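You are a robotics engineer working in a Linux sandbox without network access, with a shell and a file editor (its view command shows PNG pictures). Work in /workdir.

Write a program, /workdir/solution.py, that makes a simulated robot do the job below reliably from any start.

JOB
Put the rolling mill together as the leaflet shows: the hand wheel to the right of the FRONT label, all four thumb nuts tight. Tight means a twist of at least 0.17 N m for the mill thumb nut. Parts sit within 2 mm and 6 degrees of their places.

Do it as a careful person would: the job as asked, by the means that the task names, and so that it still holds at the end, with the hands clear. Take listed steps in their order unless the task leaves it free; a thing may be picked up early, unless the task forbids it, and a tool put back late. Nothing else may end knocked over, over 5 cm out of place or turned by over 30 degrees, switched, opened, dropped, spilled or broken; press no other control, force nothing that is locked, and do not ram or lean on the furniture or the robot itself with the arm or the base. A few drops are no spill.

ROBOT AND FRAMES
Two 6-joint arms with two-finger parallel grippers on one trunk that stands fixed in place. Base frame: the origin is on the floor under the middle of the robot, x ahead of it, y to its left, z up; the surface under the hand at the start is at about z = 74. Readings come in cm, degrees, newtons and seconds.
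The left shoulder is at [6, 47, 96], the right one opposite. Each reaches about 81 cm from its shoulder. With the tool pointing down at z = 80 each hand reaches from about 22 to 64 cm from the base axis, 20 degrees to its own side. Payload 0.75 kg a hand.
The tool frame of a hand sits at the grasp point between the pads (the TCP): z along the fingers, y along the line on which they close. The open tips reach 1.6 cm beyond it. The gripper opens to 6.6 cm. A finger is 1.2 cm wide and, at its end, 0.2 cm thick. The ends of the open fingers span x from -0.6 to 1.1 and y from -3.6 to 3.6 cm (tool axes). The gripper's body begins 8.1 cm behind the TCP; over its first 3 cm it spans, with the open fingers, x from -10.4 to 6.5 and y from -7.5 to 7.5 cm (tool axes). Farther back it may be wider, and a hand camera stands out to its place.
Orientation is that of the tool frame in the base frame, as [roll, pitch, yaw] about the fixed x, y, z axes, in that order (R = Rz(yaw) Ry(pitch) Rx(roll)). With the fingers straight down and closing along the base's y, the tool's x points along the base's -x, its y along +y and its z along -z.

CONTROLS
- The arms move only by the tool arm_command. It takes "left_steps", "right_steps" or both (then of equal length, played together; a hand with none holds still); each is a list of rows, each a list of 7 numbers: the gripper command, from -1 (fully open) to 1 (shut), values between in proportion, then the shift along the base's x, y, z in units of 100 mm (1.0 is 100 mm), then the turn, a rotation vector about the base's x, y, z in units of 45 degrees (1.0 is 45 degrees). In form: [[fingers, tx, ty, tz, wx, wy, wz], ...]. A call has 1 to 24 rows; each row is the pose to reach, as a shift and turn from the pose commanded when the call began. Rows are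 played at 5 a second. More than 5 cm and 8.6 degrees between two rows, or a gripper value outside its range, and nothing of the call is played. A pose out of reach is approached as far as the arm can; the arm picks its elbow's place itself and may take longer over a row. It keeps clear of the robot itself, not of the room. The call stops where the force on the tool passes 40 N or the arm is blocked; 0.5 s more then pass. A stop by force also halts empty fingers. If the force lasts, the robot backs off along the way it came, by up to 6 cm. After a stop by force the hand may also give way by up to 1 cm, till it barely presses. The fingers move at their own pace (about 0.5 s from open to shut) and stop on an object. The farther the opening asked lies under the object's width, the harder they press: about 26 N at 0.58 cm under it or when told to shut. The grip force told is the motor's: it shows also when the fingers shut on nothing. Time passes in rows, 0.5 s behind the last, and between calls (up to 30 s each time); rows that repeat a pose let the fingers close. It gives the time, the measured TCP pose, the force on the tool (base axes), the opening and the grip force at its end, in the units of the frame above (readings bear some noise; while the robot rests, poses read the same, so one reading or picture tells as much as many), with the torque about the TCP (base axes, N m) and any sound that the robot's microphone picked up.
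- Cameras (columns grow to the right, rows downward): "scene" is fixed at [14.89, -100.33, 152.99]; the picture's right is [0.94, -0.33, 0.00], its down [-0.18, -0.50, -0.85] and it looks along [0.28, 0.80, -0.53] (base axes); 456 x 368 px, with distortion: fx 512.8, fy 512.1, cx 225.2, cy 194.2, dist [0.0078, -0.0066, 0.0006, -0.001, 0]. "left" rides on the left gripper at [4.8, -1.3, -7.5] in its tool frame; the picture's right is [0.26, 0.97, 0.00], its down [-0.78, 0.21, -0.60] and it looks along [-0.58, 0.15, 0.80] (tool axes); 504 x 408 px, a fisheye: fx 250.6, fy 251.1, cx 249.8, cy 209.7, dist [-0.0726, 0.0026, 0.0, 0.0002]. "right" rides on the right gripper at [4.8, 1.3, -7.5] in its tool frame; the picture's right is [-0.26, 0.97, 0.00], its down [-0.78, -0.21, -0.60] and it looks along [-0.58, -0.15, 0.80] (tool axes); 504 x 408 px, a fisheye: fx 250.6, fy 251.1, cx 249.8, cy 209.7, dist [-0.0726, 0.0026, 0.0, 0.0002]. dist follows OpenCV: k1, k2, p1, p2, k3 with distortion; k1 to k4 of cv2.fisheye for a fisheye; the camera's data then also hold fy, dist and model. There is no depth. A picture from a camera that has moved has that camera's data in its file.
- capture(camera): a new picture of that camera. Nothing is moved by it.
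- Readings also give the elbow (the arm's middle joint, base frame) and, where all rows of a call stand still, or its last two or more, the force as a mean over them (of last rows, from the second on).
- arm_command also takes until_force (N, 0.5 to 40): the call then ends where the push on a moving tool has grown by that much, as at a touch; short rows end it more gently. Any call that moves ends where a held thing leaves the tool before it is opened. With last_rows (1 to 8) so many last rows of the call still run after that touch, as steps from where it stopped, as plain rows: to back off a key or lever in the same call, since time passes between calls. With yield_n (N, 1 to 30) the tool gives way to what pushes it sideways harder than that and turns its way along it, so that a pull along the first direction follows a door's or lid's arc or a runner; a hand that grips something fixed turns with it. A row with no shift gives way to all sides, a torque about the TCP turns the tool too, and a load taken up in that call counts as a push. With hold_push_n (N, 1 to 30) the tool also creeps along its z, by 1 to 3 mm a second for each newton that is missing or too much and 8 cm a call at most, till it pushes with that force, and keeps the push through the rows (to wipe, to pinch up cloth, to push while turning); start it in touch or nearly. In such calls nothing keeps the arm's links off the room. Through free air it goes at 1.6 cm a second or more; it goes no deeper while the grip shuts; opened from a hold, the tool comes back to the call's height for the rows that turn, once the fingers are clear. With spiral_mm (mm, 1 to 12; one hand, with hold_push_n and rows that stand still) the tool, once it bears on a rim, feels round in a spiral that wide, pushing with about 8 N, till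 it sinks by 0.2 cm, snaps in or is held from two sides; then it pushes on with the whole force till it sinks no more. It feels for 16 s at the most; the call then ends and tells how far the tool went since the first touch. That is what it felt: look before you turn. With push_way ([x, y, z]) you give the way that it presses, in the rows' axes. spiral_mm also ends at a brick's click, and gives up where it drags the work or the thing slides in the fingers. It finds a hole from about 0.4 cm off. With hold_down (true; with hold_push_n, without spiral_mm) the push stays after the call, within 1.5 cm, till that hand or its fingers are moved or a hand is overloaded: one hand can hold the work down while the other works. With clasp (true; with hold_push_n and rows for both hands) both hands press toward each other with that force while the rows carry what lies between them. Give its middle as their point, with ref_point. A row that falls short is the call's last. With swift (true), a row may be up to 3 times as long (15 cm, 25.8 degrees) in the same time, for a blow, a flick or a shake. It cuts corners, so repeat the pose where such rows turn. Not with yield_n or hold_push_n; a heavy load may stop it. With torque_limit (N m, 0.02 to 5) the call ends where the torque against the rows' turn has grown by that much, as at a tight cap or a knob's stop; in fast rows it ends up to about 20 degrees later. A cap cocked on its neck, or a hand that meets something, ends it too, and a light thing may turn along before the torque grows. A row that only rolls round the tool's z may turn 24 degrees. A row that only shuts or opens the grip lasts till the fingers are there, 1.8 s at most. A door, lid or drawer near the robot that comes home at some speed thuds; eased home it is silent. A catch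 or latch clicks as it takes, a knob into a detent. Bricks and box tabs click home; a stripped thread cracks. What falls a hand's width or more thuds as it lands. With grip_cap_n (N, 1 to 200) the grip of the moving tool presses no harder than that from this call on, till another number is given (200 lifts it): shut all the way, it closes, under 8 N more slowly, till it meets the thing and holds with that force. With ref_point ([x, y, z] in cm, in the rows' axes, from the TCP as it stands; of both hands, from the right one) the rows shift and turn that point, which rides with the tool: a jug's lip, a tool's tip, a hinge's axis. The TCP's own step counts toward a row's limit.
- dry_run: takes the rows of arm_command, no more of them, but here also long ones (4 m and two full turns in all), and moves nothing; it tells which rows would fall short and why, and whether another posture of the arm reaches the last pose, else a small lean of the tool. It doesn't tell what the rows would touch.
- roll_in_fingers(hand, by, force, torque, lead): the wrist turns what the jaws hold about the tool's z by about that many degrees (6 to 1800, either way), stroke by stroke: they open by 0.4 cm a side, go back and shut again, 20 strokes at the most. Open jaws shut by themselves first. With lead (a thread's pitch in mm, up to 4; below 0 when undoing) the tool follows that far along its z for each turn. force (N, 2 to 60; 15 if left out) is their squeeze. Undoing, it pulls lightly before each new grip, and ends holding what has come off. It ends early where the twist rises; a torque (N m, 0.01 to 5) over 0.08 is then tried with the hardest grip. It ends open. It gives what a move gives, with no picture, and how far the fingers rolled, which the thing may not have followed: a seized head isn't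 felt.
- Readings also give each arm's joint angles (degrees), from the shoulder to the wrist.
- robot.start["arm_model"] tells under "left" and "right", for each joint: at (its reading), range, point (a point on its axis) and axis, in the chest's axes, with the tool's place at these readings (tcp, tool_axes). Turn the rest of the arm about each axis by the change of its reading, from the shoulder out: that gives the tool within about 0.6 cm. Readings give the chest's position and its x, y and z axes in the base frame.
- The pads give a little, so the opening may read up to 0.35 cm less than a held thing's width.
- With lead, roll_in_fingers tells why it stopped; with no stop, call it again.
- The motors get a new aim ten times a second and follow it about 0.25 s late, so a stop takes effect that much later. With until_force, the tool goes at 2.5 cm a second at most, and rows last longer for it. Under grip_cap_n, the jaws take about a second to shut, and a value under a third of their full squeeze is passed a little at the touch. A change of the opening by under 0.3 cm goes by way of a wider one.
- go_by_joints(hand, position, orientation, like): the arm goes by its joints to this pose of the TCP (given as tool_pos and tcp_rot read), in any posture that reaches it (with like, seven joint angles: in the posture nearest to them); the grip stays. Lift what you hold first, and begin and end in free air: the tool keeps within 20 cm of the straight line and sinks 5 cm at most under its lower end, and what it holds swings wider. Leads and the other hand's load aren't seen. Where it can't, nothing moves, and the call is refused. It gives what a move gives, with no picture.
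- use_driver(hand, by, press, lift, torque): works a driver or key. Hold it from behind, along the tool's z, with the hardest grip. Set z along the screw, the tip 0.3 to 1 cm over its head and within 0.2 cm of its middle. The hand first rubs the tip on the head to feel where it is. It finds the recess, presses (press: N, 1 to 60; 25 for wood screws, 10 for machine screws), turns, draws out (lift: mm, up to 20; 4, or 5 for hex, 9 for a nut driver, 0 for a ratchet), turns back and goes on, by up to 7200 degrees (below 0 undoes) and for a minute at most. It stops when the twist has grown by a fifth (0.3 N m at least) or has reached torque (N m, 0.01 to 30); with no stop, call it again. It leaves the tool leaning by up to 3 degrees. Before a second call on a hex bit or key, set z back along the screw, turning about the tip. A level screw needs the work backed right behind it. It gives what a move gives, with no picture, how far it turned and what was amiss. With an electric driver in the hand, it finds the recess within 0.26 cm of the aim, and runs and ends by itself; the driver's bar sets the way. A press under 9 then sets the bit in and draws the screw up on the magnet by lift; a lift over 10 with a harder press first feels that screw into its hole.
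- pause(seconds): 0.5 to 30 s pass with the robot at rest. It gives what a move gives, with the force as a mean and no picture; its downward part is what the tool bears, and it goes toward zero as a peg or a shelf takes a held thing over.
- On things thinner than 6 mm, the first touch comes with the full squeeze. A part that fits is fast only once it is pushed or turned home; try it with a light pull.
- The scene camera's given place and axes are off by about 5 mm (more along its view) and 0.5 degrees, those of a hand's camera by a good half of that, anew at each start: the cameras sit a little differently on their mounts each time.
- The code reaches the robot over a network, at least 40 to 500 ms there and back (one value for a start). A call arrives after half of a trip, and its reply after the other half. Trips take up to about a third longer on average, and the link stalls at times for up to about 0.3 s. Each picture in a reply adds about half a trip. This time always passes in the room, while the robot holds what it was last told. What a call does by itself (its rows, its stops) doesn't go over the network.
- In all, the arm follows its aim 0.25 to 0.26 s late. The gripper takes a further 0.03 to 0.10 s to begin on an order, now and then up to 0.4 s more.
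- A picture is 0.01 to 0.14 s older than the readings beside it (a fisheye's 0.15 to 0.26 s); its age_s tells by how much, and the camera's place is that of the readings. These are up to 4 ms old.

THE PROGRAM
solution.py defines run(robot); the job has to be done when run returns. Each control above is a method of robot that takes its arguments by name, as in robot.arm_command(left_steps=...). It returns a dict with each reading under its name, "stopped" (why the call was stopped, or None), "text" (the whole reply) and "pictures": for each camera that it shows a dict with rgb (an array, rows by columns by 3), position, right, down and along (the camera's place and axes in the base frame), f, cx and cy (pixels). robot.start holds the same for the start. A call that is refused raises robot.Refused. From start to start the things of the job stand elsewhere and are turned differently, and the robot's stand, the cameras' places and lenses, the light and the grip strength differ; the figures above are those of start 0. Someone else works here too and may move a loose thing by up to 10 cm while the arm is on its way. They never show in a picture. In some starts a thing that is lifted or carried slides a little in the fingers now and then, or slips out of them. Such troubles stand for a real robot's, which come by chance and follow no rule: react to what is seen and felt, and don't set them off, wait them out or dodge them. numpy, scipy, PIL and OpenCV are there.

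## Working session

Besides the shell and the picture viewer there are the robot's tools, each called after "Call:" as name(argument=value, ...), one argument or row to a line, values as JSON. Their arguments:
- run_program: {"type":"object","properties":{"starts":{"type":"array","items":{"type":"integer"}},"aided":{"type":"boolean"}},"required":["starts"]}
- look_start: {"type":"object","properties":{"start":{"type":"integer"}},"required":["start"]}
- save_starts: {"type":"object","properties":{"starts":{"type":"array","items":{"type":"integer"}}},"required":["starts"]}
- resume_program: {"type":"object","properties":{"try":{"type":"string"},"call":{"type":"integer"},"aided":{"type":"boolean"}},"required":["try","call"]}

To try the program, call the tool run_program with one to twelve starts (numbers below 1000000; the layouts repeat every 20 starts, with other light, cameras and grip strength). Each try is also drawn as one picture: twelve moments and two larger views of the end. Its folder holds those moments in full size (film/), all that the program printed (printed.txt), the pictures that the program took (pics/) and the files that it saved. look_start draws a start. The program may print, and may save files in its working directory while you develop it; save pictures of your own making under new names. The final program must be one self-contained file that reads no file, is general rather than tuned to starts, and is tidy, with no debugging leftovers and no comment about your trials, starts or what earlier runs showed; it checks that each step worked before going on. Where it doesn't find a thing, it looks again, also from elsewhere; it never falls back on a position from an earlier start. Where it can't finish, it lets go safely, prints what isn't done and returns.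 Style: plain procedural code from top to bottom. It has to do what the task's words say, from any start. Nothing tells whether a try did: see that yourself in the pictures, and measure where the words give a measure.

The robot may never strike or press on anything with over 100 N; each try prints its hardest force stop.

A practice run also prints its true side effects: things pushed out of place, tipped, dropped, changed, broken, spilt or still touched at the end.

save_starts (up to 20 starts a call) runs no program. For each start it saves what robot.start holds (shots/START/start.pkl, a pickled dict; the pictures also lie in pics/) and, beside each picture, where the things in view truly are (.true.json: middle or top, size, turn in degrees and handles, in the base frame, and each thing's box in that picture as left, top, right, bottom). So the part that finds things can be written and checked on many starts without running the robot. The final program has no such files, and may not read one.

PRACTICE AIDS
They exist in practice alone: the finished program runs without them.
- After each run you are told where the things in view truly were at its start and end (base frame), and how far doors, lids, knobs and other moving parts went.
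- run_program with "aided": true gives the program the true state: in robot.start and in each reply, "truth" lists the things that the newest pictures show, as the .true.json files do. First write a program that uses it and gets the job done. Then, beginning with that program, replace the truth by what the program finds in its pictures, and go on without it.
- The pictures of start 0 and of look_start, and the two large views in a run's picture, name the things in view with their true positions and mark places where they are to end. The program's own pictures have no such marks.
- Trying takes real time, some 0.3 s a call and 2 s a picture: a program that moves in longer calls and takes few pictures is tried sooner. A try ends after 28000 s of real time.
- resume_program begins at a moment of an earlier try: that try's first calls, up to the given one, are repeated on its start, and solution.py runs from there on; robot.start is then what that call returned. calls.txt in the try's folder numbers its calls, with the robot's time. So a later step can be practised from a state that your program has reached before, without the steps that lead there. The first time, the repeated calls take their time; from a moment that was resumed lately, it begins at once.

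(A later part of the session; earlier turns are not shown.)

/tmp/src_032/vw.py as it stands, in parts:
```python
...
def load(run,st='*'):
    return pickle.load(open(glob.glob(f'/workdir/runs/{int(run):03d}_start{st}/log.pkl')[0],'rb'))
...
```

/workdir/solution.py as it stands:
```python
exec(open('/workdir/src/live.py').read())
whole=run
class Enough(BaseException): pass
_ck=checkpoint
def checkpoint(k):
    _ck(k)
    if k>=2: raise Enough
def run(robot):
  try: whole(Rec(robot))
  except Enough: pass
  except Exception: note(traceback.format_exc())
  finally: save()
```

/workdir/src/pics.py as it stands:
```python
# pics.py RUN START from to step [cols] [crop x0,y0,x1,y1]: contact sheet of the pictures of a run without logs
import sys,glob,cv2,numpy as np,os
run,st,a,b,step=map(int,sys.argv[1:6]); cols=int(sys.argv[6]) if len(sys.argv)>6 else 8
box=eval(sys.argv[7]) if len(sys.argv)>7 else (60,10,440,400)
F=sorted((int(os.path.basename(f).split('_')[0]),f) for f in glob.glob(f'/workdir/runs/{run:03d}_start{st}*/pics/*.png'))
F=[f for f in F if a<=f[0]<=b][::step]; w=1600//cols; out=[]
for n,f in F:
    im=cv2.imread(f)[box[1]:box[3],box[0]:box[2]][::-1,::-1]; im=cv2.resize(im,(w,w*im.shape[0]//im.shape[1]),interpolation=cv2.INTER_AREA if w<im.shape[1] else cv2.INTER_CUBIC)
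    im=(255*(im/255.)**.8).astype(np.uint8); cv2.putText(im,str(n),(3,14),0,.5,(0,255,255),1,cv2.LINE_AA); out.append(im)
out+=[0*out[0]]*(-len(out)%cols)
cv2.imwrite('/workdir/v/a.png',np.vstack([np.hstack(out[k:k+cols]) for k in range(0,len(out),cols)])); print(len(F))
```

Call:
run_program(
  starts=[302,282,322,342,362,382],
  aided=true,
)

```text
start 302: the program ran to its end; ended at 448 s after 236 calls; force stops 3, the hardest at 40 N; side effects: mill frame was pushed out of place; picture: runs/050_start302/film.png
truly, at the start (base frame, cm): bronze bearing block middle [46.0, 42.3, 74.8], turned 164.0 degrees; bronze bearing block middle [72.9, 22.9, 75.3], turned -169.0 degrees; hand wheel roller middle [60.4, 28.1, 77.9], turned -90.0 degrees; double bearing block middle [37.9, 28.6, 75.5], turned 3.0 degrees; double bearing block middle [37.7, -0.3, 75.5], turned -104.0 degrees; plain roller middle [67.7, 29.0, 77.9], turned -90.0 degrees; blue bearing cap middle [62.1, 42.7, 75.2], turned -52.0 degrees; blue bearing cap middle [49.5, -0.9, 76.0], turned -74.0 degrees; mill yoke middle [65.8, -21.4, 76.5], turned -34.0 degrees; adjusting gear middle [38.3, -16.8, 75.5], turned 85.0 degrees; adjusting gear middle [45.1, -26.9, 75.0], turned -20.0 degrees; gap handle middle [53.8, -15.6, 77.2], turned -93.0 degrees; mill thumb nut middle [44.6, 15.3, 75.5], turned -113.0 degrees; mill thumb nut middle [45.0, 8.2, 75.5], turned -90.0 degrees; mill thumb nut middle [45.0, 2.4, 75.5], turned -90.0 degrees; mill thumb nut middle [43.7, -5.8, 75.5], turned 110.0 degrees
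truly, at the end (base frame, cm): bronze bearing block middle [46.0, 42.3, 74.8], turned 164.0 degrees; bronze bearing block middle [46.2, 9.4, 79.0], turned 93.0 degrees; hand wheel roller middle [60.3, 28.2, 77.9], turned -90.0 degrees; double bearing block middle [37.9, 28.6, 75.5], turned 3.0 degrees; double bearing block middle [37.7, -0.3, 75.5], turned -104.0 degrees; plain roller middle [67.6, 29.1, 77.9], turned -90.0 degrees; blue bearing cap middle [62.1, 42.7, 75.2], turned -52.0 degrees; blue bearing cap middle [48.5, -3.2, 76.0], turned 30.0 degrees; mill yoke middle [65.8, -21.4, 76.5], turned -34.0 degrees; adjusting gear middle [38.2, -16.8, 75.5], turned 85.0 degrees; adjusting gear middle [45.1, -26.9, 75.0], turned -20.0 degrees; gap handle middle [53.7, -15.6, 77.2], turned -93.0 degrees; mill thumb nut middle [51.2, 32.4, 75.5], turned -86.0 degrees; mill thumb nut middle [45.2, 29.3, 75.5], turned -63.0 degrees; mill thumb nut middle [43.6, -5.8, 75.5], turned 110.0 degrees; mill frame middle [45.9, 13.6, 81.1], turned -87.0 degrees
Setback: the arm was stopped on its way.
Setback: the arm was stopped on its way.
Setback: the arm was stopped on its way.

start 282: the program ran to its end; ended at 582 s after 336 calls; force stops 2, the hardest at 40 N; side effects: mill frame was pushed out of place; picture: runs/050_start282/film.png
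truly, at the start (base frame, cm): bronze bearing block middle [46.0, 42.3, 74.8], turned 164.0 degrees; bronze bearing block middle [72.9, 22.9, 75.3], turned -169.0 degrees; hand wheel roller middle [60.4, 28.1, 77.9], turned -90.0 degrees; double bearing block middle [37.9, 28.6, 75.5], turned 3.0 degrees; double bearing block middle [37.7, -0.3, 75.5], turned -104.0 degrees; plain roller middle [67.7, 29.0, 77.9], turned -90.0 degrees; blue bearing cap middle [62.1, 42.7, 75.2], turned -52.0 degrees; blue bearing cap middle [49.5, -0.9, 76.0], turned -74.0 degrees; mill yoke middle [65.8, -21.4, 76.5], turned -34.0 degrees; adjusting gear middle [38.3, -16.8, 75.5], turned 85.0 degrees; adjusting gear middle [45.1, -26.9, 75.0], turned -20.0 degrees; gap handle middle [53.8, -15.6, 77.2], turned -93.0 degrees; mill thumb nut middle [44.6, 15.3, 75.5], turned -113.0 degrees; mill thumb nut middle [45.0, 8.2, 75.5], turned -90.0 degrees; mill thumb nut middle [45.0, 2.4, 75.5], turned -90.0 degrees; mill thumb nut middle [43.7, -5.8, 75.5], turned 110.0 degrees
truly, at the end (base frame, cm): bronze bearing block middle [46.0, 42.3, 74.8], turned 164.0 degrees; bronze bearing block middle [45.3, 9.8, 79.0], turned -88.0 degrees; hand wheel roller middle [60.3, 28.1, 77.9], turned -90.0 degrees; double bearing block middle [37.9, 28.6, 75.5], turned 3.0 degrees; double bearing block middle [37.7, -0.3, 75.5], turned -104.0 degrees; plain roller middle [67.6, 29.0, 77.9], turned -90.0 degrees; mill yoke middle [65.8, -21.4, 76.5], turned -34.0 degrees; adjusting gear middle [38.2, -16.8, 75.5], turned 85.0 degrees; adjusting gear middle [45.1, -26.9, 75.0], turned -20.0 degrees; gap handle middle [53.7, -15.6, 77.2], turned -93.0 degrees; mill thumb nut middle [42.4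, 35.3, 75.5], turned -58.0 degrees; mill thumb nut middle [44.9, 29.4, 75.5], turned -66.0 degrees; mill thumb nut middle [52.7, 41.5, 74.7], turned 5.0 degrees; mill thumb nut middle [43.6, -5.8, 75.5], turned 110.0 degrees; mill frame middle [45.1, 14.0, 81.1], turned -88.0 degrees; brown work board middle [55.9, 8.0, 75.9], turned -90.0 degrees
Setback: the nut slipped from the fingers.
Setback: the nut slipped from the fingers.
Setback: the arm was stopped on its way.
Setback: the bronze was missed.
Setback: the bronze was missed.

start 322: the program ran to its end; ended at 417 s after 241 calls; force stops 0; side effects: mill frame was pushed out of place; picture: runs/050_start322/film.png
truly, at the start (base frame, cm): bronze bearing block middle [46.0, 42.3, 74.8], turned 164.0 degrees; bronze bearing block middle [72.9, 22.9, 75.3], turned -169.0 degrees; hand wheel roller middle [60.4, 28.1, 77.9], turned -90.0 degrees; double bearing block middle [37.9, 28.6, 75.5], turned 3.0 degrees; double bearing block middle [37.7, -0.3, 75.5], turned -104.0 degrees; plain roller middle [67.7, 29.0, 77.9], turned -90.0 degrees; blue bearing cap middle [62.1, 42.7, 75.2], turned -52.0 degrees; blue bearing cap middle [49.5, -0.9, 76.0], turned -74.0 degrees; mill yoke middle [65.8, -21.4, 76.5], turned -34.0 degrees; adjusting gear middle [38.3, -16.8, 75.5], turned 85.0 degrees; adjusting gear middle [45.1, -26.9, 75.0], turned -20.0 degrees; gap handle middle [53.8, -15.6, 77.2], turned -93.0 degrees; mill thumb nut middle [44.6, 15.3, 75.5], turned -113.0 degrees; mill thumb nut middle [45.0, 8.2, 75.5], turned -90.0 degrees; mill thumb nut middle [45.0, 2.4, 75.5], turned -90.0 degrees; mill thumb nut middle [43.7, -5.8, 75.5], turned 110.0 degrees
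truly, at the end (base frame, cm): bronze bearing block middle [46.0, 42.3, 74.8], turned 164.0 degrees; bronze bearing block middle [45.6, 9.7, 79.0], turned 92.0 degrees; hand wheel roller middle [60.3, 28.1, 77.9], turned -90.0 degrees; double bearing block middle [37.9, 28.6, 75.5], turned 3.0 degrees; double bearing block middle [37.7, -0.3, 75.5], turned -104.0 degrees; plain roller middle [67.6, 29.0, 77.9], turned -90.0 degrees; blue bearing cap middle [62.1, 42.7, 75.2], turned -52.0 degrees; blue bearing cap middle [45.7, -0.2, 76.0], turned 29.0 degrees; mill yoke middle [65.8, -21.4, 76.5], turned -34.0 degrees; adjusting gear middle [38.2, -16.8, 75.5], turned 85.0 degrees; adjusting gear middle [45.1, -26.9, 75.0], turned -20.0 degrees; gap handle middle [53.7, -15.6, 77.2], turned -93.0 degrees; mill thumb nut middle [45.0, 29.5, 75.5], turned -67.0 degrees; mill thumb nut middle [50.9, 32.6, 75.5], turned 61.0 degrees; mill thumb nut middle [43.6, -5.8, 75.5], turned 110.0 degrees; mill frame middle [45.5, 13.8, 81.1], turned -88.0 degrees
Setback: the nut was missed.

start 342: the program ran to its end; ended at 340 s after 206 calls; force stops 0; side effects: mill frame was pushed out of place; picture: runs/050_start342/film.png
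truly, at the start (base frame, cm): bronze bearing block middle [46.0, 42.3, 74.8], turned 164.0 degrees; bronze bearing block middle [72.9, 22.9, 75.3], turned -169.0 degrees; hand wheel roller middle [60.4, 28.1, 77.9], turned -90.0 degrees; double bearing block middle [37.9, 28.6, 75.5], turned 3.0 degrees; double bearing block middle [37.7, -0.3, 75.5], turned -104.0 degrees; plain roller middle [67.7, 29.0, 77.9], turned -90.0 degrees; blue bearing cap middle [62.1, 42.7, 75.2], turned -52.0 degrees; blue bearing cap middle [49.5, -0.9, 76.0], turned -74.0 degrees; mill yoke middle [65.8, -21.4, 76.5], turned -34.0 degrees; adjusting gear middle [38.3, -16.8, 75.5], turned 85.0 degrees; adjusting gear middle [45.1, -26.9, 75.0], turned -20.0 degrees; gap handle middle [53.8, -15.6, 77.2], turned -93.0 degrees; mill thumb nut middle [44.6, 15.3, 75.5], turned -113.0 degrees; mill thumb nut middle [45.0, 8.2, 75.5], turned -90.0 degrees; mill thumb nut middle [45.0, 2.4, 75.5], turned -90.0 degrees; mill thumb nut middle [43.7, -5.8, 75.5], turned 110.0 degrees
truly, at the end (base frame, cm): bronze bearing block middle [46.0, 42.3, 74.8], turned 164.0 degrees; bronze bearing block middle [45.2, 9.7, 79.0], turned 92.0 degrees; hand wheel roller middle [60.3, 28.1, 77.9], turned -90.0 degrees; double bearing block middle [37.9, 28.6, 75.5], turned 3.0 degrees; double bearing block middle [37.7, -0.3, 75.5], turned -104.0 degrees; plain roller middle [67.6, 29.0, 77.9], turned -90.0 degrees; blue bearing cap middle [62.1, 42.7, 75.2], turned -52.0 degrees; blue bearing cap middle [48.7, -3.2, 76.0], turned 30.0 degrees; mill yoke middle [65.8, -21.4, 76.5], turned -34.0 degrees; adjusting gear middle [38.2, -16.8, 75.5], turned 85.0 degrees; adjusting gear middle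 [45.1, -26.9, 75.0], turned -20.0 degrees; gap handle middle [53.7, -15.6, 77.2], turned -93.0 degrees; mill thumb nut middle [51.1, 32.4, 75.5], turned -84.0 degrees; mill thumb nut middle [45.1, 29.5, 75.5], turned -66.0 degrees; mill thumb nut middle [43.6, -5.8, 75.5], turned 110.0 degrees; mill frame middle [45.0, 13.9, 81.1], turned -88.0 degrees

start 362: the program ran to its end; ended at 306 s after 193 calls; force stops 0; side effects: mill frame was pushed out of place; picture: runs/050_start362/film.png
truly, at the start (base frame, cm): bronze bearing block middle [46.0, 42.3, 74.8], turned 164.0 degrees; bronze bearing block middle [72.9, 22.9, 75.3], turned -169.0 degrees; hand wheel roller middle [60.4, 28.1, 77.9], turned -90.0 degrees; double bearing block middle [37.9, 28.6, 75.5], turned 3.0 degrees; double bearing block middle [37.7, -0.3, 75.5], turned -104.0 degrees; plain roller middle [67.7, 29.0, 77.9], turned -90.0 degrees; blue bearing cap middle [62.1, 42.7, 75.2], turned -52.0 degrees; blue bearing cap middle [49.5, -0.9, 76.0], turned -74.0 degrees; mill yoke middle [65.8, -21.4, 76.5], turned -34.0 degrees; adjusting gear middle [38.3, -16.8, 75.5], turned 85.0 degrees; adjusting gear middle [45.1, -26.9, 75.0], turned -20.0 degrees; gap handle middle [53.8, -15.6, 77.2], turned -93.0 degrees; mill thumb nut middle [44.6, 15.3, 75.5], turned -113.0 degrees; mill thumb nut middle [45.0, 8.2, 75.5], turned -90.0 degrees; mill thumb nut middle [45.0, 2.4, 75.5], turned -90.0 degrees; mill thumb nut middle [43.7, -5.8, 75.5], turned 110.0 degrees
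truly, at the end (base frame, cm): bronze bearing block middle [46.0, 42.3, 74.8], turned 164.0 degrees; bronze bearing block middle [45.8, 9.6, 79.0], turned 93.0 degrees; hand wheel roller middle [60.3, 28.1, 77.9], turned -90.0 degrees; double bearing block middle [37.9, 28.6, 75.5], turned 3.0 degrees; double bearing block middle [37.7, -0.3, 75.5], turned -104.0 degrees; plain roller middle [67.6, 29.0, 77.9], turned -90.0 degrees; blue bearing cap middle [62.1, 42.7, 75.2], turned -52.0 degrees; blue bearing cap middle [48.6, -3.3, 76.0], turned 29.0 degrees; mill yoke middle [65.8, -21.4, 76.5], turned -34.0 degrees; adjusting gear middle [38.2, -16.8, 75.5], turned 85.0 degrees; adjusting gear middle [45.1, -26.9, 75.0], turned -20.0 degrees; gap handle middle [53.7, -15.6, 77.2], turned -93.0 degrees; mill thumb nut middle [49.7, 32.5, 75.5], turned -85.0 degrees; mill thumb nut middle [45.1, 27.8, 75.5], turned -57.0 degrees; mill thumb nut middle [43.6, -5.8, 75.5], turned 110.0 degrees; mill frame middle [45.7, 13.7, 81.1], turned -87.0 degrees

start 382: the program ran to its end; ended at 416 s after 238 calls; force stops 0; side effects: mill frame was pushed out of place; picture: runs/050_start382/film.png
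truly, at the start (base frame, cm): bronze bearing block middle [46.0, 42.3, 74.8], turned 164.0 degrees; bronze bearing block middle [72.9, 22.9, 75.3], turned -169.0 degrees; hand wheel roller middle [60.4, 28.1, 77.9], turned -90.0 degrees; double bearing block middle [37.9, 28.6, 75.5], turned 3.0 degrees; double bearing block middle [37.7, -0.3, 75.5], turned -104.0 degrees; plain roller middle [67.7, 29.0, 77.9], turned -90.0 degrees; blue bearing cap middle [62.1, 42.7, 75.2], turned -52.0 degrees; blue bearing cap middle [49.5, -0.9, 76.0], turned -74.0 degrees; mill yoke middle [65.8, -21.4, 76.5], turned -34.0 degrees; adjusting gear middle [38.3, -16.8, 75.5], turned 85.0 degrees; adjusting gear middle [45.1, -26.9, 75.0], turned -20.0 degrees; gap handle middle [53.8, -15.6, 77.2], turned -93.0 degrees; mill thumb nut middle [44.6, 15.3, 75.5], turned -113.0 degrees; mill thumb nut middle [45.0, 8.2, 75.5], turned -90.0 degrees; mill thumb nut middle [45.0, 2.4, 75.5], turned -90.0 degrees; mill thumb nut middle [43.7, -5.8, 75.5], turned 110.0 degrees
truly, at the end (base frame, cm): bronze bearing block middle [46.0, 42.3, 74.8], turned 164.0 degrees; bronze bearing block middle [45.4, 9.6, 79.0], turned 92.0 degrees; hand wheel roller middle [60.3, 28.1, 77.9], turned -90.0 degrees; double bearing block middle [37.9, 28.6, 75.5], turned 3.0 degrees; double bearing block middle [37.7, -0.3, 75.5], turned -104.0 degrees; plain roller middle [67.6, 29.1, 77.9], turned -90.0 degrees; blue bearing cap middle [62.1, 42.7, 75.2], turned -52.0 degrees; blue bearing cap middle [50.2, 27.9, 76.0], turned 89.0 degrees; mill yoke middle [65.8, -21.4, 76.5], turned -34.0 degrees; adjusting gear middle [38.2, -16.8, 75.5], turned 85.0 degrees; adjusting gear middle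 [45.1, -26.9, 75.0], turned -20.0 degrees; gap handle middle [53.7, -15.6, 77.2], turned -93.0 degrees; mill thumb nut middle [52.4, 35.4, 75.5], turned -58.0 degrees; mill thumb nut middle [45.0, 34.0, 75.5], turned -34.0 degrees; mill thumb nut middle [44.9, -0.5, 75.5], turned -58.0 degrees; mill thumb nut middle [43.6, -5.8, 75.5], turned 110.0 degrees
Setback: the nut is not where it was.
```

```bash
cd /workdir; cp versions/v048.py solution.py; for s in 302 282; do echo == $s; sed -n '/CHECKPOINT 1/,/lean 0 /p' runs/050_start$s/out.txt | grep -v "cost inf" | cut -c1-230 | head -42; done;  for s in 322 342 362 382; do echo == $s; sed -n '/CHECKPOINT 1/,/ down /p' runs/050_start$s/out.txt | grep -v "cost inf\|CHECK" | cut -c1-200 ; done
```

```text
== 302
[159 278s] CHECKPOINT 1 cpu 23 clock 300.2
[159 286s] plan bronze [72.08 24.02 75.22 16.46 15.57 99.24] cost 18.6 left [53.43 46.83 74.78  0.    0.   30.  ] lean 39 55 4.154094365803454 7
[161 293s]   pick 0.57 [71.83 24.05 75.31 17.96 16.68 97.94] [ 0.08  0.26 -0.    1.63 -0.58 -1.04]
[163 297s] WIDE 1.30 [ 0.21 -1.05  0.14 -0.54 -0.52  0.41] [ 14.32  69.49  35.67  25.9   39.85 -19.72] [-5.0, 1.1, 6.0]
[165 298s] WIDE 1.22 [-0.16 -1.17  0.43  0.28 -0.11 -0.46] [ 14.32  69.49  35.67  25.9   39.85 -19.72] [-16.0, 3.2, 7.7]
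[166 298s] WIDE 1.75 [-0.04 -1.22 -0.24 -0.22 -0.11  0.19] [ 14.16  69.61  36.1   27.18  39.33 -20.63] [-21.5, 5.3, 10.5]
[168 300s] WIDE 1.73 [ 0.11 -1.44  0.01 -0.59  0.19  0.22] [ 14.16  69.61  36.1   27.18  39.33 -20.63] [-31.7, 7.1, 12.8]
[169 300s]    !! arm_command stopped in row 1 (left hand): the force on the tool passed its limit at 40 N (the readings are from after the stop); the commanded pose is now the mea []
[169 300s] TROUBLE the arm was stopped on its way
[170 304s] plan bronze [71.83 24.05 75.31 17.96 16.68 97.94] cost 18.1 left [53.43 46.83 74.78  0.    0.   30.  ] lean 37 55 4.154094365803454 7
[173 308s]   pick 0.57 [71.86 24.01 75.32 17.95 16.81 98.3 ] [-0.04 -0.02  0.02  0.08  0.15  0.34]
[175 312s]    !! arm_command stopped in row 4 (left hand): the force on the tool passed its limit at 40 N (the readings are from after the stop); the commanded pose is now the mea []
[175 312s] TROUBLE the arm was stopped on its way
[176 316s] plan bronze [71.86 24.01 75.32 17.95 16.81 98.3 ] cost 20.9 left [53.43 46.83 74.78  0.    0.   30.  ] lean 37 55 4.154094365803454 7
[178 319s] WIDE 0.73 [ 0.02  0.13  0.88 -0.07 -0.56  0.1 ] [ 13.69  65.63  35.63  24.6   43.61 -17.96] [-1.7, -0.9, 1.9]
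[179 319s]   pick 0.53 [71.83 24.03 75.34 17.99 16.56 98.18] [ 0.02  0.03  0.02 -0.14 -0.19 -0.1 ]
[181 323s] WIDE 1.33 [-0.08 -1.12  0.03 -0.01  0.35  0.05] [ 14.44  69.3   36.35  25.69  39.25 -19.51] [-30.4, 7.5, 10.4]
[183 325s] WIDE 1.69 [ 0.01 -1.12 -0.47 -0.21  0.37 -0.05] [ 14.44  69.3   36.35  25.69  39.25 -19.51] [-30.6, 7.3, 10.9]
[184 326s]    !! arm_command stopped in row 1 (left hand): the force on the tool passed its limit at 40 N (the readings are from after the stop); the commanded pose is now the mea []
[184 326s] TROUBLE the arm was stopped on its way
[185 329s] plan bronze [71.83 24.03 75.34 17.99 16.56 98.18] cost 23.6 left [53.43 46.83 74.78  0.    0.    0.  ] lean 34 55 3.5081886509100473 7
[187 333s] WIDE 1.22 [-0.08  1.22 -0.58  0.38  0.49 -0.46] [20.5  64.16 36.27 -5.36 44.09 16.24] [7.5, -1.7, 1.7]
[189 334s] WIDE 0.96 [-0.01  1.18 -0.9   0.44  0.6  -0.24] [20.5  64.16 36.27 -5.36 44.09 16.24] [14.9, -4.7, -4.6]
[190 335s]   pick 0.62 [71.86 23.99 75.35 17.49 16.53 97.95] [-0.04 -0.02  0.01 -0.3   0.26 -0.32]
[193 340s]   at [ 0.   -0.19  0.4 ] [-0.03 -0.2   0.52] [20.48 68.04 37.36 -6.07 38.37 17.31] [-15.1, 5.4, 2.4]
[195 343s] WIDE 1.12 [-0.03  0.99 -0.27  0.05  0.27  0.34] [20.49 64.98 37.58 -5.77 41.02 16.62] [4.4, -1.5, -7.2]
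[196 344s]   held 0.47 [-0.09  0.33  0.14  2.25  1.34  2.17] 3.17
[201 357s]   down [ 0.13  0.07  0.04  0.2  -0.3   0.16]
[203 359s] plan bronze [53.56 46.9  74.78  0.    0.    0.  ] cost 2.2 left seat lean 0 1 2.45 3
== 282
[216 359s] CHECKPOINT 1 cpu 38 clock 390.0
[216 365s] plan bronze [72.25 24.03 75.23 16.74 15.49 99.64] cost 18.7 left [56.48 49.95 74.78  0.    0.   30.  ] lean 38 55 4.154094365803454 11
[219 372s]   pick 0.62 [72.02 24.27 75.28 17.82 15.35 98.02] [ 0.28  0.19 -0.02  0.57 -1.07 -1.39]
[221 373s] WIDE 0.93 [-0.09 -0.84  0.21  0.07 -0.02 -0.05] [ 14.5   69.15  36.36  25.17  38.86 -19.86] [-19.3, 4.3, 8.2]
[222 374s] WIDE 1.52 [-0.   -1.12 -0.24 -0.16  0.4  -0.27] [ 14.41  69.34  36.56  25.97  38.49 -20.43] [-36.4, 8.5, 13.3]
[224 375s] WIDE 0.89 [ 0.   -0.91  0.49  0.35 -0.3  -0.32] [ 14.41  69.34  36.56  25.97  38.49 -20.43] [-11.9, 2.4, 10.1]
[225 375s] WIDE 1.10 [-0.01 -0.75 -0.29  0.19  0.46 -0.16] [ 14.41  69.14  37.05  26.18  38.02 -20.72] [-33.5, 7.9, 13.0]
[226 376s]    !! arm_command stopped in row 1 (left hand): the force on the tool passed its limit at 40 N (the readings are from after the stop); the commanded pose is now the mea []
[226 376s] TROUBLE the arm was stopped on its way
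[227 379s] plan bronze [72.02 24.27 75.28 17.82 15.35 98.02] cost 18.4 left [56.48 49.95 74.78  0.    0.   30.  ] lean 38 55 4.154094365803454 10
[229 382s] WIDE 1.44 [ 0.08  1.02  0.14 -0.64 -0.05 -0.11] [ 13.85  65.14  36.61  24.18  42.58 -18.73] [-0.3, -0.4, 2.7]
[232 383s]   pick 0.56 [72.04 24.18 75.49 17.85 15.39 98.37] [-0.08  0.07  0.21  0.03  0.07  0.35]
[239 389s]   at [-0.29 -0.4   0.14] [-0.3  -0.31  0.36] [ 14.62  68.52  37.81  25.73  37.6  -20.07] [-31.8, 7.2, 11.3]
[240 389s]    !! arm_command stopped in row 1 (left hand): the force on the tool passed its limit at 40 N (the readings are from after the stop); the commanded pose is now the mea []
[240 389s]   gap 6.14 4.154094365803454
[241 390s] TROUBLE the bronze was missed
[244 393s] WIDE 1.43 [-0.11  1.29 -0.31  0.18  0.37 -0.52] [18.72 55.58 51.22  3.56 35.66  0.09] [18.0, -4.2, -4.4]
[246 394s] WIDE 1.66 [-0.04  1.62 -0.54  0.05  0.37 -0.43] [18.72 55.58 51.22  3.56 35.66  0.09] [13.3, -3.8, -5.0]
[248 397s] WIDE 0.78 [-0.    0.84 -0.3  -0.16 -0.11 -0.38] [18.72 52.55 49.27  3.56 40.65 80.09] [19.3, -4.9, -2.1]
[250 406s] WIDE 1.49 [ 0.1   1.21 -0.04 -0.29  0.12  0.54] [18.88 55.98 51.23  3.56 35.26  0.09] [-5.1, 2.3, 2.4]
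[252 407s] WIDE 1.10 [-0.12  1.18 -0.67  0.19  0.69  0.15] [18.88 55.98 51.23  3.56 35.26  0.09] [5.4, -2.0, -4.6]
[255 412s] find bronze True 0.63 [71.94 24.11 75.35 17.16 15.07 98.51]
[255 414s] plan bronze [71.94 24.11 75.24 17.16 15.07 98.51] cost 22.2 left [56.48 49.95 74.78  0.    0.   30.  ] lean 38 55 4.154094365803454 8
[256 417s] WIDE 1.41 [ 0.18  0.4   1.47  0.21 -1.01 -0.23] [ 14.03  63.04  40.18  24.44  40.4  -18.96] [-9.0, 2.2, 3.1]
[259 419s]   pick 0.54 [72.06 24.39 75.52 17.87 15.27 98.33] [ 0.28 -0.06  0.31  0.54 -0.38 -0.06]
[261 422s] WIDE 0.99 [ 0.14  0.44  0.48 -0.55 -0.05  0.57] [ 14.38  67.44  38.72  25.13  38.17 -19.93] [-16.7, 3.9, 3.7]
[266 425s]   at [-0.1  -0.13  0.57] [-0.15 -0.16  0.81] [ 14.42  67.58  38.66  25.33  37.71 -20.11] [1.8, -0.1, -1.3]
[267 426s]   gap 0.0 4.154094365803454
[268 427s] TROUBLE the bronze was missed
[278 444s] find bronze True 0.6 [72.74 24.52 74.71 -0.18 -0.64 96.12]
[278 446s] plan bronze [72.74 24.52 74.8  -0.18 -0.64 96.12] cost 22.0 left [ 56.48  49.95  74.78   0.     0.   180.  ] lean 36 35 3.564758345551407 8
[280 450s]   pick 0.63 [72.66 24.63 74.66 -0.49 -0.19 95.96] [ 0.12  0.07 -0.13  0.11  0.47 -0.15]
[282 451s] WIDE 0.79 [ 0.04 -0.34 -0.85 -0.18  1.19 -0.08] [17.69 68.7  38.01  5.77 35.07  4.49] [-27.7, 8.4, 8.5]
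[283 452s] WIDE 1.23 [-0.01 -0.85 -0.17  0.22  0.04 -0.13] [17.73 69.29 37.16  5.62 35.63  4.63] [-15.5, 5.5, 9.5]
[285 453s] WIDE 0.70 [-0.01 -0.73  0.46  0.15 -0.47 -0.32] [17.73 69.29 37.16  5.62 35.63  4.63] [-10.9, 3.6, 7.3]
[289 455s]   at [ 0.   -0.24  0.01] [ 0.07 -0.24  0.13] [17.73 68.7  38.27  5.35 34.77  4.84] [-15.3, 6.2, 9.5]
[291 458s] WIDE 1.78 [-0.33  1.58 -0.58  0.09  0.73 -0.07] [17.58 65.29 39.44  5.76 36.54  4.83] [12.2, -3.7, -6.7]
[293 459s] WIDE 1.52 [ 0.07  1.28 -0.16 -0.13  0.03 -0.01] [17.58 65.29 39.44  5.76 36.54  4.83] [22.3, -6.1, -7.3]
[294 460s]   held 0.24 [-0.21  0.18 -0.03  1.08 -0.7  12.33] 3.1
[296 466s] WIDE 0.98 [ 0.11  1.34 -0.68  0.73  0.15 -0.34] [  9.32  41.67  90.49 -43.97  46.23 127.34] [-6.3, 1.3, 2.4]
[298 468s]   down [-0.06 -0.08  0.11 -0.65 -0.15 -0.14]
[300 470s] plan bronze [ 56.54  50.03  74.78   0.     0.   180.  ] cost 2.8 left seat lean 0 1 2.45 3
== 322
[196 342s] plan bronze [72.12 23.99 75.24 17.28 16.25 99.69] cost 18.3 left [51.94 46.89 74.78  0.    0.   30.  ] lean 38 55 4.154094365803454 8
[199 350s]   pick 0.59 [71.98 24.4  75.17 17.61 15.6  98.16] [ 0.42  0.03 -0.11 -0.2  -0.86 -1.41]
[202 353s]   at [-0.29 -0.4   0.34] [-0.31 -0.34  0.26] [ 14.42  68.37  38.94  26.32  36.73 -21.2 ] [2.7, -0.6, 2.6]
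[204 356s] WIDE 0.94 [-0.03  0.88 -0.33 -0.21  0.26  0.14] [ 14.49  65.04  39.94  25.04  38.7  -19.55] [19.6, -3.6, -7.4]
[205 357s]   held 0.46 [-0.09  0.01  0.1   1.12  0.69 -1.28] 4.08
[209 368s]   down [ 0.17  0.01 -0.04 -0.02 -0.39  0.13]
== 342
[161 290s] plan bronze [72.12 24.22 75.24 16.99 14.93 99.91] cost 18.2 left [53.47 46.94 74.78  0.    0.   30.  ] lean 38 55 4.154094365803454 8
[163 297s]   pick 0.56 [72.02 24.27 75.28 17.81 15.48 98.42] [ 0.07  0.1   0.    0.87 -0.49 -1.33]
[166 300s]   at [-0.1  -0.13  0.37] [-0.13 -0.18  0.45] [ 14.44  67.82  39.33  26.15  37.02 -20.49] [1.0, 0.4, 2.0]
[168 304s] WIDE 1.09 [ 0.    0.78  0.16 -0.12 -0.15  0.08] [ 14.45  64.64  39.76  24.83  39.73 -19.4 ] [4.9, 0.0, -5.7]
[169 305s]   held 0.50 [ 0.06 -0.   -0.    1.05  0.37  0.2 ] 4.06
[173 315s]   down [ 0.   -0.02 -0.03  0.17 -0.23 -0.31]
== 362
[147 250s] plan bronze [ 72.23  24.07  75.24  17.1   15.25 100.09] cost 19.3 left [53.41 46.92 74.78  0.    0.   30.  ] lean 38 55 4.154094365803454 7
[149 256s]   pick 0.60 [71.73 24.18 75.02 17.7  15.36 98.34] [ 0.19  0.36 -0.37  0.46 -0.64 -1.61]
[152 259s]   at [-0.29 -0.4   0.34] [-0.33 -0.29  0.41] [ 14.7   68.28  39.09  26.03  36.84 -21.03] [-16.1, 3.9, 4.2]
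[154 262s] WIDE 1.04 [-0.01  0.69  0.27 -0.33 -0.31  0.2 ] [ 14.73  65.09  39.75  24.73  38.52 -19.55] [20.6, -4.3, -6.7]
[155 263s]   held 0.47 [-0.34  0.01  0.01  0.48  0.47 -0.78] 4.06
[159 274s]   down [ 0.09 -0.02  0.08 -0.19 -0.31  0.02]
== 382
[192 347s] plan bronze [72.15 24.02 75.23 16.87 15.24 99.85] cost 19.0 left [53.28 46.87 74.78  0.    0.   30.  ] lean 38 55 4.154094365803454 8
[194 354s]   pick 0.57 [71.85 24.05 75.37 17.54 14.74 97.7 ] [ 0.09  0.32  0.03  0.1  -1.1  -1.96]
[201 359s]   at [-0.29 -0.4   0.34] [-0.33 -0.41  0.73] [ 14.79  68.51  37.65  24.76  37.37 -20.54] [-11.1, 2.5, 4.8]
[203 362s] WIDE 1.07 [ 0.    0.9  -0.13 -0.44 -0.02  0.69] [ 14.77  65.18  38.27  23.24  40.03 -18.31] [17.7, -3.5, -6.7]
[204 362s]   held 0.45 [ 0.    0.   -0.03  0.73  0.58 -0.96] 4.08
[209 375s]   down [-0.   -0.04  0.05 -0.21 -0.23 -0.05]
```

```bash
cd /workdir/src; export OMP_NUM_THREADS=1 OPENBLAS_NUM_THREADS=1; cat > t61.py <<'E'
import glob,pickle,numpy as np
for d in sorted(glob.glob('/workdir/runs/04[567]_start*')):
    try: L=pickle.load(open(d+'/log.pkl','rb'))
    except Exception as e: print(d,'nolog'); continue
    out=[]; last={'left':-1,'right':-1}
    for n,e in enumerate(L):
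        if e['kind']!='move' or e['name']!='arm_command': continue
        h='left' if 'left_steps' in e['k'] else 'right'; g=e['k'][h+'_steps'][-1][0]; r=e['r']
        if g==1 and last[h]<1 and r[h+'_joint angles'][3]<48: out.append((n+1,h[0],r[h+'_joint angles'][1],r[h+'_joint angles'][3],r[h+'_finger_gap']))
        last[h]=g
    print(d[-12:],out); del L
E
python3 t61.py; grep -h -B6 "TROUBLE" ../runs/047_start253/out.txt | cut -c1-220 | head -24
```

```text
045_start202 [(159, 'l', 68.1, 35.5, 0.0)]
045_start228 [(381, 'l', 59.6, 45.0, 2.94), (495, 'l', 65.1, 44.8, 0.76), (538, 'l', 60.9, 46.3, 2.25), (629, 'l', 49.4, 44.6, 2.27), (637, 'l', 48.7, 45.9, 2.25), (641, 'l', 48.6, 46.2, 2.23), (646, 'l', 48.6, 46.7, 2.24), (653, 'l', 48.2, 47.5, 2.23), (669, 'l', 51.4, 41.4, 2.23)]
045_start229 [(153, 'l', 64.0, 42.4, 3.1), (321, 'l', 63.1, 45.6, 2.43), (365, 'l', 58.7, 46.3, 2.94), (496, 'l', 62.4, 42.1, 2.19), (600, 'l', 49.9, 43.1, 2.27), (605, 'l', 50.1, 42.7, 2.27), (611, 'l', 50.5, 41.9, 2.24), (617, 'l', 50.6, 42.2, 2.19), (624, 'l', 50.1, 43.0, 2.21), (629, 'l', 50.0, 43.4, 2.24), (634, 'l', 49.8, 43.9, 2.27), (642, 'l', 50.9, 41.8, 2.21), (648, 'l', 50.6, 42.4, 2.21), (652, 'l', 50.5, 42.5, 2.27), (659, 'l', 49.2, 44.8, 2.19), (663, 'l', 49.1, 45.5, 2.27)]
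045_start230 [(62, 'l', 61.4, 45.3, 2.26), (438, 'l', 61.6, 46.9, 2.26), (531, 'l', 48.8, 45.5, 2.26), (535, 'l', 48.9, 45.2, 2.23), (542, 'l', 48.8, 45.9, 2.23), (546, 'l', 48.7, 46.2, 2.23), (554, 'l', 49.4, 45.1, 2.23), (558, 'l', 49.4, 44.8, 2.23), (564, 'l', 49.9, 44.4, 2.23), (572, 'l', 50.1, 43.5, 2.26), (577, 'l', 50.5, 42.9, 2.29), (751, 'l', 64.9, 37.5, 1.89), (791, 'l', 59.8, 47.7, 1.95)]
045_start231 [(268, 'l', 62.3, 43.7, 3.3), (339, 'l', 57.9, 47.9, 2.92), (640, 'l', 48.0, 47.8, 2.28), (645, 'l', 48.1, 47.8, 2.29), (886, 'r', 62.3, 43.2, 1.51)]
045_start232 [(167, 'l', 66.6, 41.4, 2.42), (403, 'l', 63.7, 43.7, 3.11), (442, 'l', 62.0, 44.0, 1.51), (503, 'l', 60.7, 47.9, 2.96), (619, 'l', 48.7, 46.5, 2.27), (624, 'l', 49.0, 46.1, 2.29), (629, 'l', 49.0, 46.1, 2.27), (636, 'l', 49.2, 45.7, 2.25), (641, 'l', 49.3, 45.7, 2.21), (645, 'l', 49.2, 46.0, 2.21), (651, 'l', 49.6, 44.8, 2.23), (658, 'l', 49.7, 44.5, 2.21), (935, 'l', 62.8, 40.1, 1.51)]
045_start233 [(363, 'l', 61.3, 42.1, 2.96), (494, 'l', 66.4, 45.2, 0.76), (651, 'l', 55.4, 33.9, 2.32), (657, 'l', 55.1, 34.4, 2.24), (661, 'l', 55.4, 33.7, 2.24), (668, 'l', 55.3, 34.3, 2.24), (673, 'l', 56.2, 33.0, 2.24), (677, 'l', 56.2, 33.1, 2.24), (681, 'l', 56.3, 32.3, 2.24), (688, 'l', 56.9, 31.3, 2.2), (693, 'l', 57.3, 31.0, 2.28)]
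045_start235 [(198, 'l', 67.3, 40.0, 3.12), (339, 'l', 58.9, 46.5, 2.95), (391, 'l', 70.1, 42.6, 2.45), (468, 'l', 62.8, 42.4, 2.3), (572, 'l', 48.2, 47.0, 2.2), (576, 'l', 48.2, 47.0, 2.23), (581, 'l', 48.5, 46.7, 2.25), (585, 'l', 48.4, 47.0, 2.25), (590, 'l', 48.1, 47.8, 2.25), (606, 'l', 49.2, 45.7, 2.3), (614, 'l', 49.6, 44.9, 2.25)]
046_start217 [(79, 'l', 61.3, 46.4, 2.2), (163, 'l', 68.3, 31.7, 2.39), (327, 'l', 58.5, 47.3, 2.92), (366, 'r', 64.1, 42.4, 2.43), (561, 'l', 49.2, 45.7, 2.29), (566, 'l', 49.1, 46.0, 2.27), (575, 'l', 49.0, 45.5, 2.2), (581, 'l', 49.6, 45.2, 2.21), (587, 'l', 49.6, 45.4, 2.21), (592, 'l', 49.5, 45.6, 2.21), (597, 'l', 49.4, 45.9, 2.21), (605, 'l', 49.4, 45.9, 2.29), (611, 'l', 48.8, 47.1, 2.27)]
046_start219 [(206, 'l', 61.0, 46.2, 2.56), (313, 'l', 62.4, 42.1, 2.39), (366, 'l', 68.9, 39.0, 0.74), (396, 'l', 70.7, 34.5, 0.72), (424, 'l', 62.8, 41.2, 1.92), (472, 'l', 61.8, 44.5, 2.96), (602, 'l', 52.9, 38.2, 2.24), (608, 'l', 53.3, 37.8, 2.2), (612, 'l', 53.5, 37.4, 2.22), (617, 'l', 54.5, 35.4, 2.24), (623, 'l', 54.7, 35.2, 2.24), (628, 'l', 54.8, 34.6, 2.24), (633, 'l', 54.6, 35.3, 2.24), (641, 'l', 54.1, 36.0, 2.26), (833, 'l', 61.4, 46.6, 1.92), (881, 'l', 59.4, 46.4, 1.5)]
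046_start234 [(180, 'l', 67.8, 45.3, 3.2), (461, 'l', 61.5, 44.9, 2.22), (564, 'l', 48.1, 47.0, 2.3), (568, 'l', 48.3, 46.4, 2.26), (572, 'l', 48.4, 46.5, 2.22), (576, 'l', 48.5, 46.3, 2.22), (582, 'l', 49.0, 45.8, 2.26), (588, 'l', 49.2, 45.3, 2.26), (592, 'l', 49.3, 44.9, 2.22), (600, 'l', 50.1, 44.0, 2.22), (604, 'l', 50.1, 44.0, 2.26), (866, 'l', 61.7, 43.5, 1.87)]
046_start236 [(107, 'r', 60.7, 46.0, 2.28), (214, 'l', 66.0, 38.7, 3.12), (367, 'l', 61.0, 41.9, 2.92), (469, 'l', 65.4, 42.0, 0.76), (509, 'l', 61.3, 44.8, 2.28), (614, 'l', 48.1, 46.5, 2.28), (618, 'l', 48.4, 46.1, 2.24), (622, 'l', 48.4, 46.5, 2.2), (626, 'l', 48.4, 46.7, 2.2), (630, 'l', 48.4, 46.7, 2.2), (634, 'l', 48.4, 47.1, 2.2), (638, 'l', 48.5, 47.1, 2.24), (647, 'l', 49.3, 45.3, 2.24), (868, 'l', 63.2, 40.9, 1.92)]
046_start238 []
046_start241 [(95, 'l', 63.2, 41.4, 2.4), (285, 'l', 65.8, 44.9, 3.26), (523, 'l', 61.2, 45.0, 2.29), (635, 'l', 52.0, 39.6, 2.24), (643, 'l', 51.5, 40.3, 2.22), (648, 'l', 51.6, 40.7, 2.24), (653, 'l', 51.5, 41.0, 2.24), (657, 'l', 51.6, 40.9, 2.22), (661, 'l', 51.6, 41.1, 2.24), (666, 'l', 51.9, 40.6, 2.24), (677, 'l', 53.1, 37.5, 2.29), (683, 'l', 54.0, 36.6, 2.29), (936, 'l', 62.2, 42.3, 1.87)]
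046_start242 [(64, 'r', 60.4, 46.7, 2.41), (162, 'l', 67.3, 41.1, 4.06), (383, 'l', 61.6, 41.2, 2.92), (418, 'l', 61.7, 46.1, 2.43), (497, 'r', 62.7, 42.3, 0.75), (517, 'l', 60.1, 47.6, 0.74), (657, 'l', 51.5, 40.3, 2.2), (661, 'l', 51.3, 40.7, 2.22), (668, 'l', 51.3, 41.0, 2.22), (672, 'l', 51.1, 41.6, 2.22), (677, 'l', 51.2, 41.5, 2.22), (683, 'l', 51.4, 41.3, 2.22), (689, 'l', 51.3, 41.5, 2.22), (696, 'l', 50.5, 42.8, 2.27), (887, 'l', 60.7, 45.4, 1.87), (935, 'l', 61.1, 44.3, 1.92), (980, 'l', 61.8, 42.0, 1.5)]
046_start262 [(141, 'r', 61.2, 44.1, 2.52), (210, 'l', 67.2, 40.7, 4.05), (380, 'l', 61.5, 43.8, 3.3), (556, 'l', 63.7, 41.1, 2.9), (589, 'l', 63.6, 37.4, 2.4), (843, 'l', 49.3, 44.6, 2.25), (848, 'l', 49.1, 45.1, 2.25), (852, 'l', 48.9, 45.6, 2.25), (856, 'l', 48.7, 46.1, 2.23), (860, 'l', 48.3, 47.1, 2.23), (864, 'l', 48.1, 47.3, 2.23), (871, 'l', 49.3, 45.3, 2.23), (879, 'l', 49.4, 45.0, 2.25), (1115, 'l', 61.7, 43.6, 1.93), (1168, 'l', 60.6, 45.1, 1.5)]
047_start238 [(170, 'l', 63.6, 47.1, 3.15), (654, 'l', 49.5, 44.3, 2.29), (660, 'l', 50.9, 42.0, 2.23), (666, 'l', 51.3, 40.6, 2.21), (673, 'l', 50.9, 42.0, 2.21), (679, 'l', 50.6, 42.3, 2.23), (684, 'l', 51.2, 41.5, 2.21), (688, 'l', 51.2, 41.2, 2.21), (696, 'l', 50.4, 43.2, 2.29), (705, 'l', 49.2, 45.5, 2.27)]
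047_start240 [(373, 'l', 64.9, 44.6, 2.43), (393, 'l', 64.8, 44.6, 2.43), (425, 'r', 66.9, 36.4, 2.98), (604, 'l', 48.4, 47.4, 2.19)]
047_start243 [(440, 'r', 65.7, 38.6, 2.97), (461, 'r', 68.6, 33.2, 2.97), (498, 'l', 61.2, 45.7, 2.29), (622, 'l', 47.7, 47.9, 2.22), (628, 'l', 47.7, 47.9, 2.23), (632, 'l', 48.0, 47.5, 2.23), (637, 'l', 48.9, 46.2, 2.24), (644, 'l', 48.5, 47.0, 2.25), (649, 'l', 48.8, 46.1, 2.25), (656, 'l', 48.6, 46.8, 2.29)]
047_start244 [(165, 'l', 62.9, 42.1, 3.09), (184, 'l', 64.5, 38.5, 3.11), (533, 'l', 65.8, 41.2, 2.43), (735, 'l', 48.1, 46.9, 2.24), (741, 'l', 48.4, 46.4, 2.23), (748, 'l', 48.8, 45.7, 2.21), (754, 'l', 49.3, 44.9, 2.23), (760, 'l', 49.9, 44.0, 2.23), (764, 'l', 50.0, 43.5, 2.23), (769, 'l', 49.0, 45.2, 2.23), (777, 'l', 49.0, 45.7, 2.24), (1006, 'l', 58.6, 47.9, 1.51)]
047_start245 [(287, 'l', 59.6, 45.8, 2.41), (313, 'l', 60.1, 44.7, 2.44), (404, 'l', 62.4, 44.8, 3.13), (621, 'l', 48.0, 47.3, 2.29), (625, 'l', 48.3, 46.7, 2.29), (630, 'l', 48.7, 46.0, 2.26), (634, 'l', 48.9, 45.8, 2.2), (639, 'l', 49.5, 45.4, 2.23), (646, 'l', 49.6, 44.9, 2.23), (652, 'l', 49.6, 44.8, 2.23), (659, 'l', 50.8, 43.0, 2.26), (870, 'l', 60.0, 46.4, 1.91), (948, 'l', 63.6, 38.1, 1.51)]
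047_start246 [(336, 'l', 60.8, 46.7, 2.42), (363, 'l', 58.6, 46.7, 2.94), (429, 'l', 65.8, 39.9, 2.44), (519, 'l', 61.3, 46.1, 2.28), (620, 'l', 48.9, 44.9, 2.22), (625, 'l', 49.5, 44.5, 2.23), (629, 'l', 50.0, 43.8, 2.23), (634, 'l', 50.0, 43.7, 2.22), (641, 'l', 50.3, 43.2, 2.22), (648, 'l', 49.5, 44.8, 2.22), (652, 'l', 49.5, 44.7, 2.21), (656, 'l', 49.5, 44.7, 2.22), (665, 'l', 49.2, 45.5, 2.28), (862, 'l', 65.3, 41.9, 1.9)]
047_start247 [(485, 'r', 59.4, 47.7, 0.73), (502, 'l', 67.2, 35.1, 2.96), (628, 'l', 47.8, 47.6, 2.26), (632, 'l', 48.0, 47.3, 2.21), (640, 'l', 48.0, 47.2, 2.21), (648, 'l', 48.2, 47.2, 2.21), (653, 'l', 48.5, 46.6, 2.21), (661, 'l', 48.9, 46.1, 2.24), (665, 'l', 48.9, 46.1, 2.24), (672, 'l', 49.0, 45.4, 2.26), (883, 'l', 60.2, 47.3, 1.87), (913, 'l', 61.0, 45.5, 1.87)]
047_start248 [(500, 'l', 64.8, 43.3, 0.74), (537, 'l', 61.1, 45.8, 2.26), (642, 'l', 48.3, 46.7, 2.24), (648, 'l', 48.1, 47.1, 2.22), (652, 'l', 48.0, 47.3, 2.22), (658, 'l', 48.4, 46.7, 2.2), (663, 'l', 48.2, 47.0, 2.22), (668, 'l', 48.4, 46.8, 2.2), (672, 'l', 48.4, 47.2, 2.22), (680, 'l', 49.2, 45.8, 2.22), (685, 'l', 48.3, 47.1, 2.28)]
047_start249 [(161, 'l', 64.1, 41.9, 3.26), (311, 'l', 65.1, 40.2, 2.43), (329, 'l', 59.2, 45.9, 2.4), (486, 'l', 63.7, 40.2, 2.21), (595, 'l', 50.5, 41.2, 2.27), (601, 'l', 51.2, 40.3, 2.27), (605, 'l', 51.4, 40.4, 2.24), (609, 'l', 51.8, 39.5, 2.21), (613, 'l', 52.0, 39.3, 2.21), (621, 'l', 52.3, 39.0, 2.24), (627, 'l', 52.9, 37.6, 2.21), (636, 'l', 52.4, 39.2, 2.21), (645, 'l', 50.2, 42.8, 2.21)]
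047_start253 [(471, 'l', 65.1, 45.1, 0.75), (617, 'l', 53.3, 37.6, 2.27), (624, 'l', 54.1, 36.4, 2.22), (630, 'l', 54.7, 35.5, 2.22), (637, 'l', 55.6, 33.3, 2.24), (643, 'l', 55.5, 34.0, 2.25), (649, 'l', 53.9, 37.4, 2.24), (654, 'l', 53.4, 38.2, 2.24), (658, 'l', 53.4, 38.2, 2.24), (665, 'l', 53.8, 37.7, 2.22), (674, 'l', 51.6, 41.9, 2.27), (682, 'l', 50.9, 43.0, 2.3), (693, 'l', 52.0, 41.3, 2.25), (701, 'l', 52.3, 40.4, 2.3), (707, 'l', 51.6, 41.5, 2.3), (714, 'l', 53.8, 37.4, 2.27), (718, 'l', 53.9, 37.2, 2.3)]
/workdir/runs/047_start259 nolog
047_start282 [(173, 'l', 65.5, 43.7, 0.0), (191, 'l', 68.1, 41.3, 2.71), (414, 'l', 60.1, 44.5, 2.4), (613, 'l', 47.9, 47.2, 2.28), (618, 'l', 48.0, 46.8, 2.28), (624, 'l', 48.4, 46.8, 2.23), (629, 'l', 49.1, 45.4, 2.21), (636, 'l', 49.4, 45.0, 2.21), (641, 'l', 49.8, 43.9, 2.21), (646, 'l', 49.1, 45.4, 2.21), (653, 'l', 49.5, 44.6, 2.21), (841, 'l', 60.4, 46.0, 1.87), (893, 'l', 61.4, 44.6, 1.92), (944, 'l', 60.6, 45.4, 1.49), (981, 'l', 62.0, 42.6, 1.49)]
[974 1836s]   lower 0.30 [ 0.04 -0.06  0.11] [-1.6, -3.1, 4.7] 1.52
[975 1839s]   lower -0.30 [0.07 0.05 0.09] [3.7, 3.5, 8.7] 1.52
[976 1841s]   held 0.59 [ 0.    0.02 -0.02 -0.49 -1.02 -0.31] 1.52
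[976 1842s]   mill 0.46 371 [ 0.06  0.04  0.03  0.05 -0.08 -0.04]
[976 1842s]   home [0.04 0.02 0.07]
[978 1852s]    !! arm_command stopped in row 4 (right hand): the held thing left the tool; the commanded pose is now the measured one []
[978 1852s] TROUBLE the arm was stopped on its way
```

```bash
cd /workdir/src; ls ../runs/049_start310/pics/*.png | sed 's/.*\///; s/_.*//' | sort -n | sed -n '50,125p' | tr '\n' ' '; python3 pics.py 49 310 330 720 1 9
```

```text
242 244 250 252 254 264 266 268 275 277 279 290 301 305 307 314 323 330 332 334 349 358 360 370 396 398 400 406 410 426 441 443 459 482 484 487 491 497 500 502 512 517 519 528 530 532 534 536 543 546 548 560 564 566 573 576 578 582 587 591 595 601 605 618 622 626 632 635 637 648 652 655 662 665 667 669 67
```

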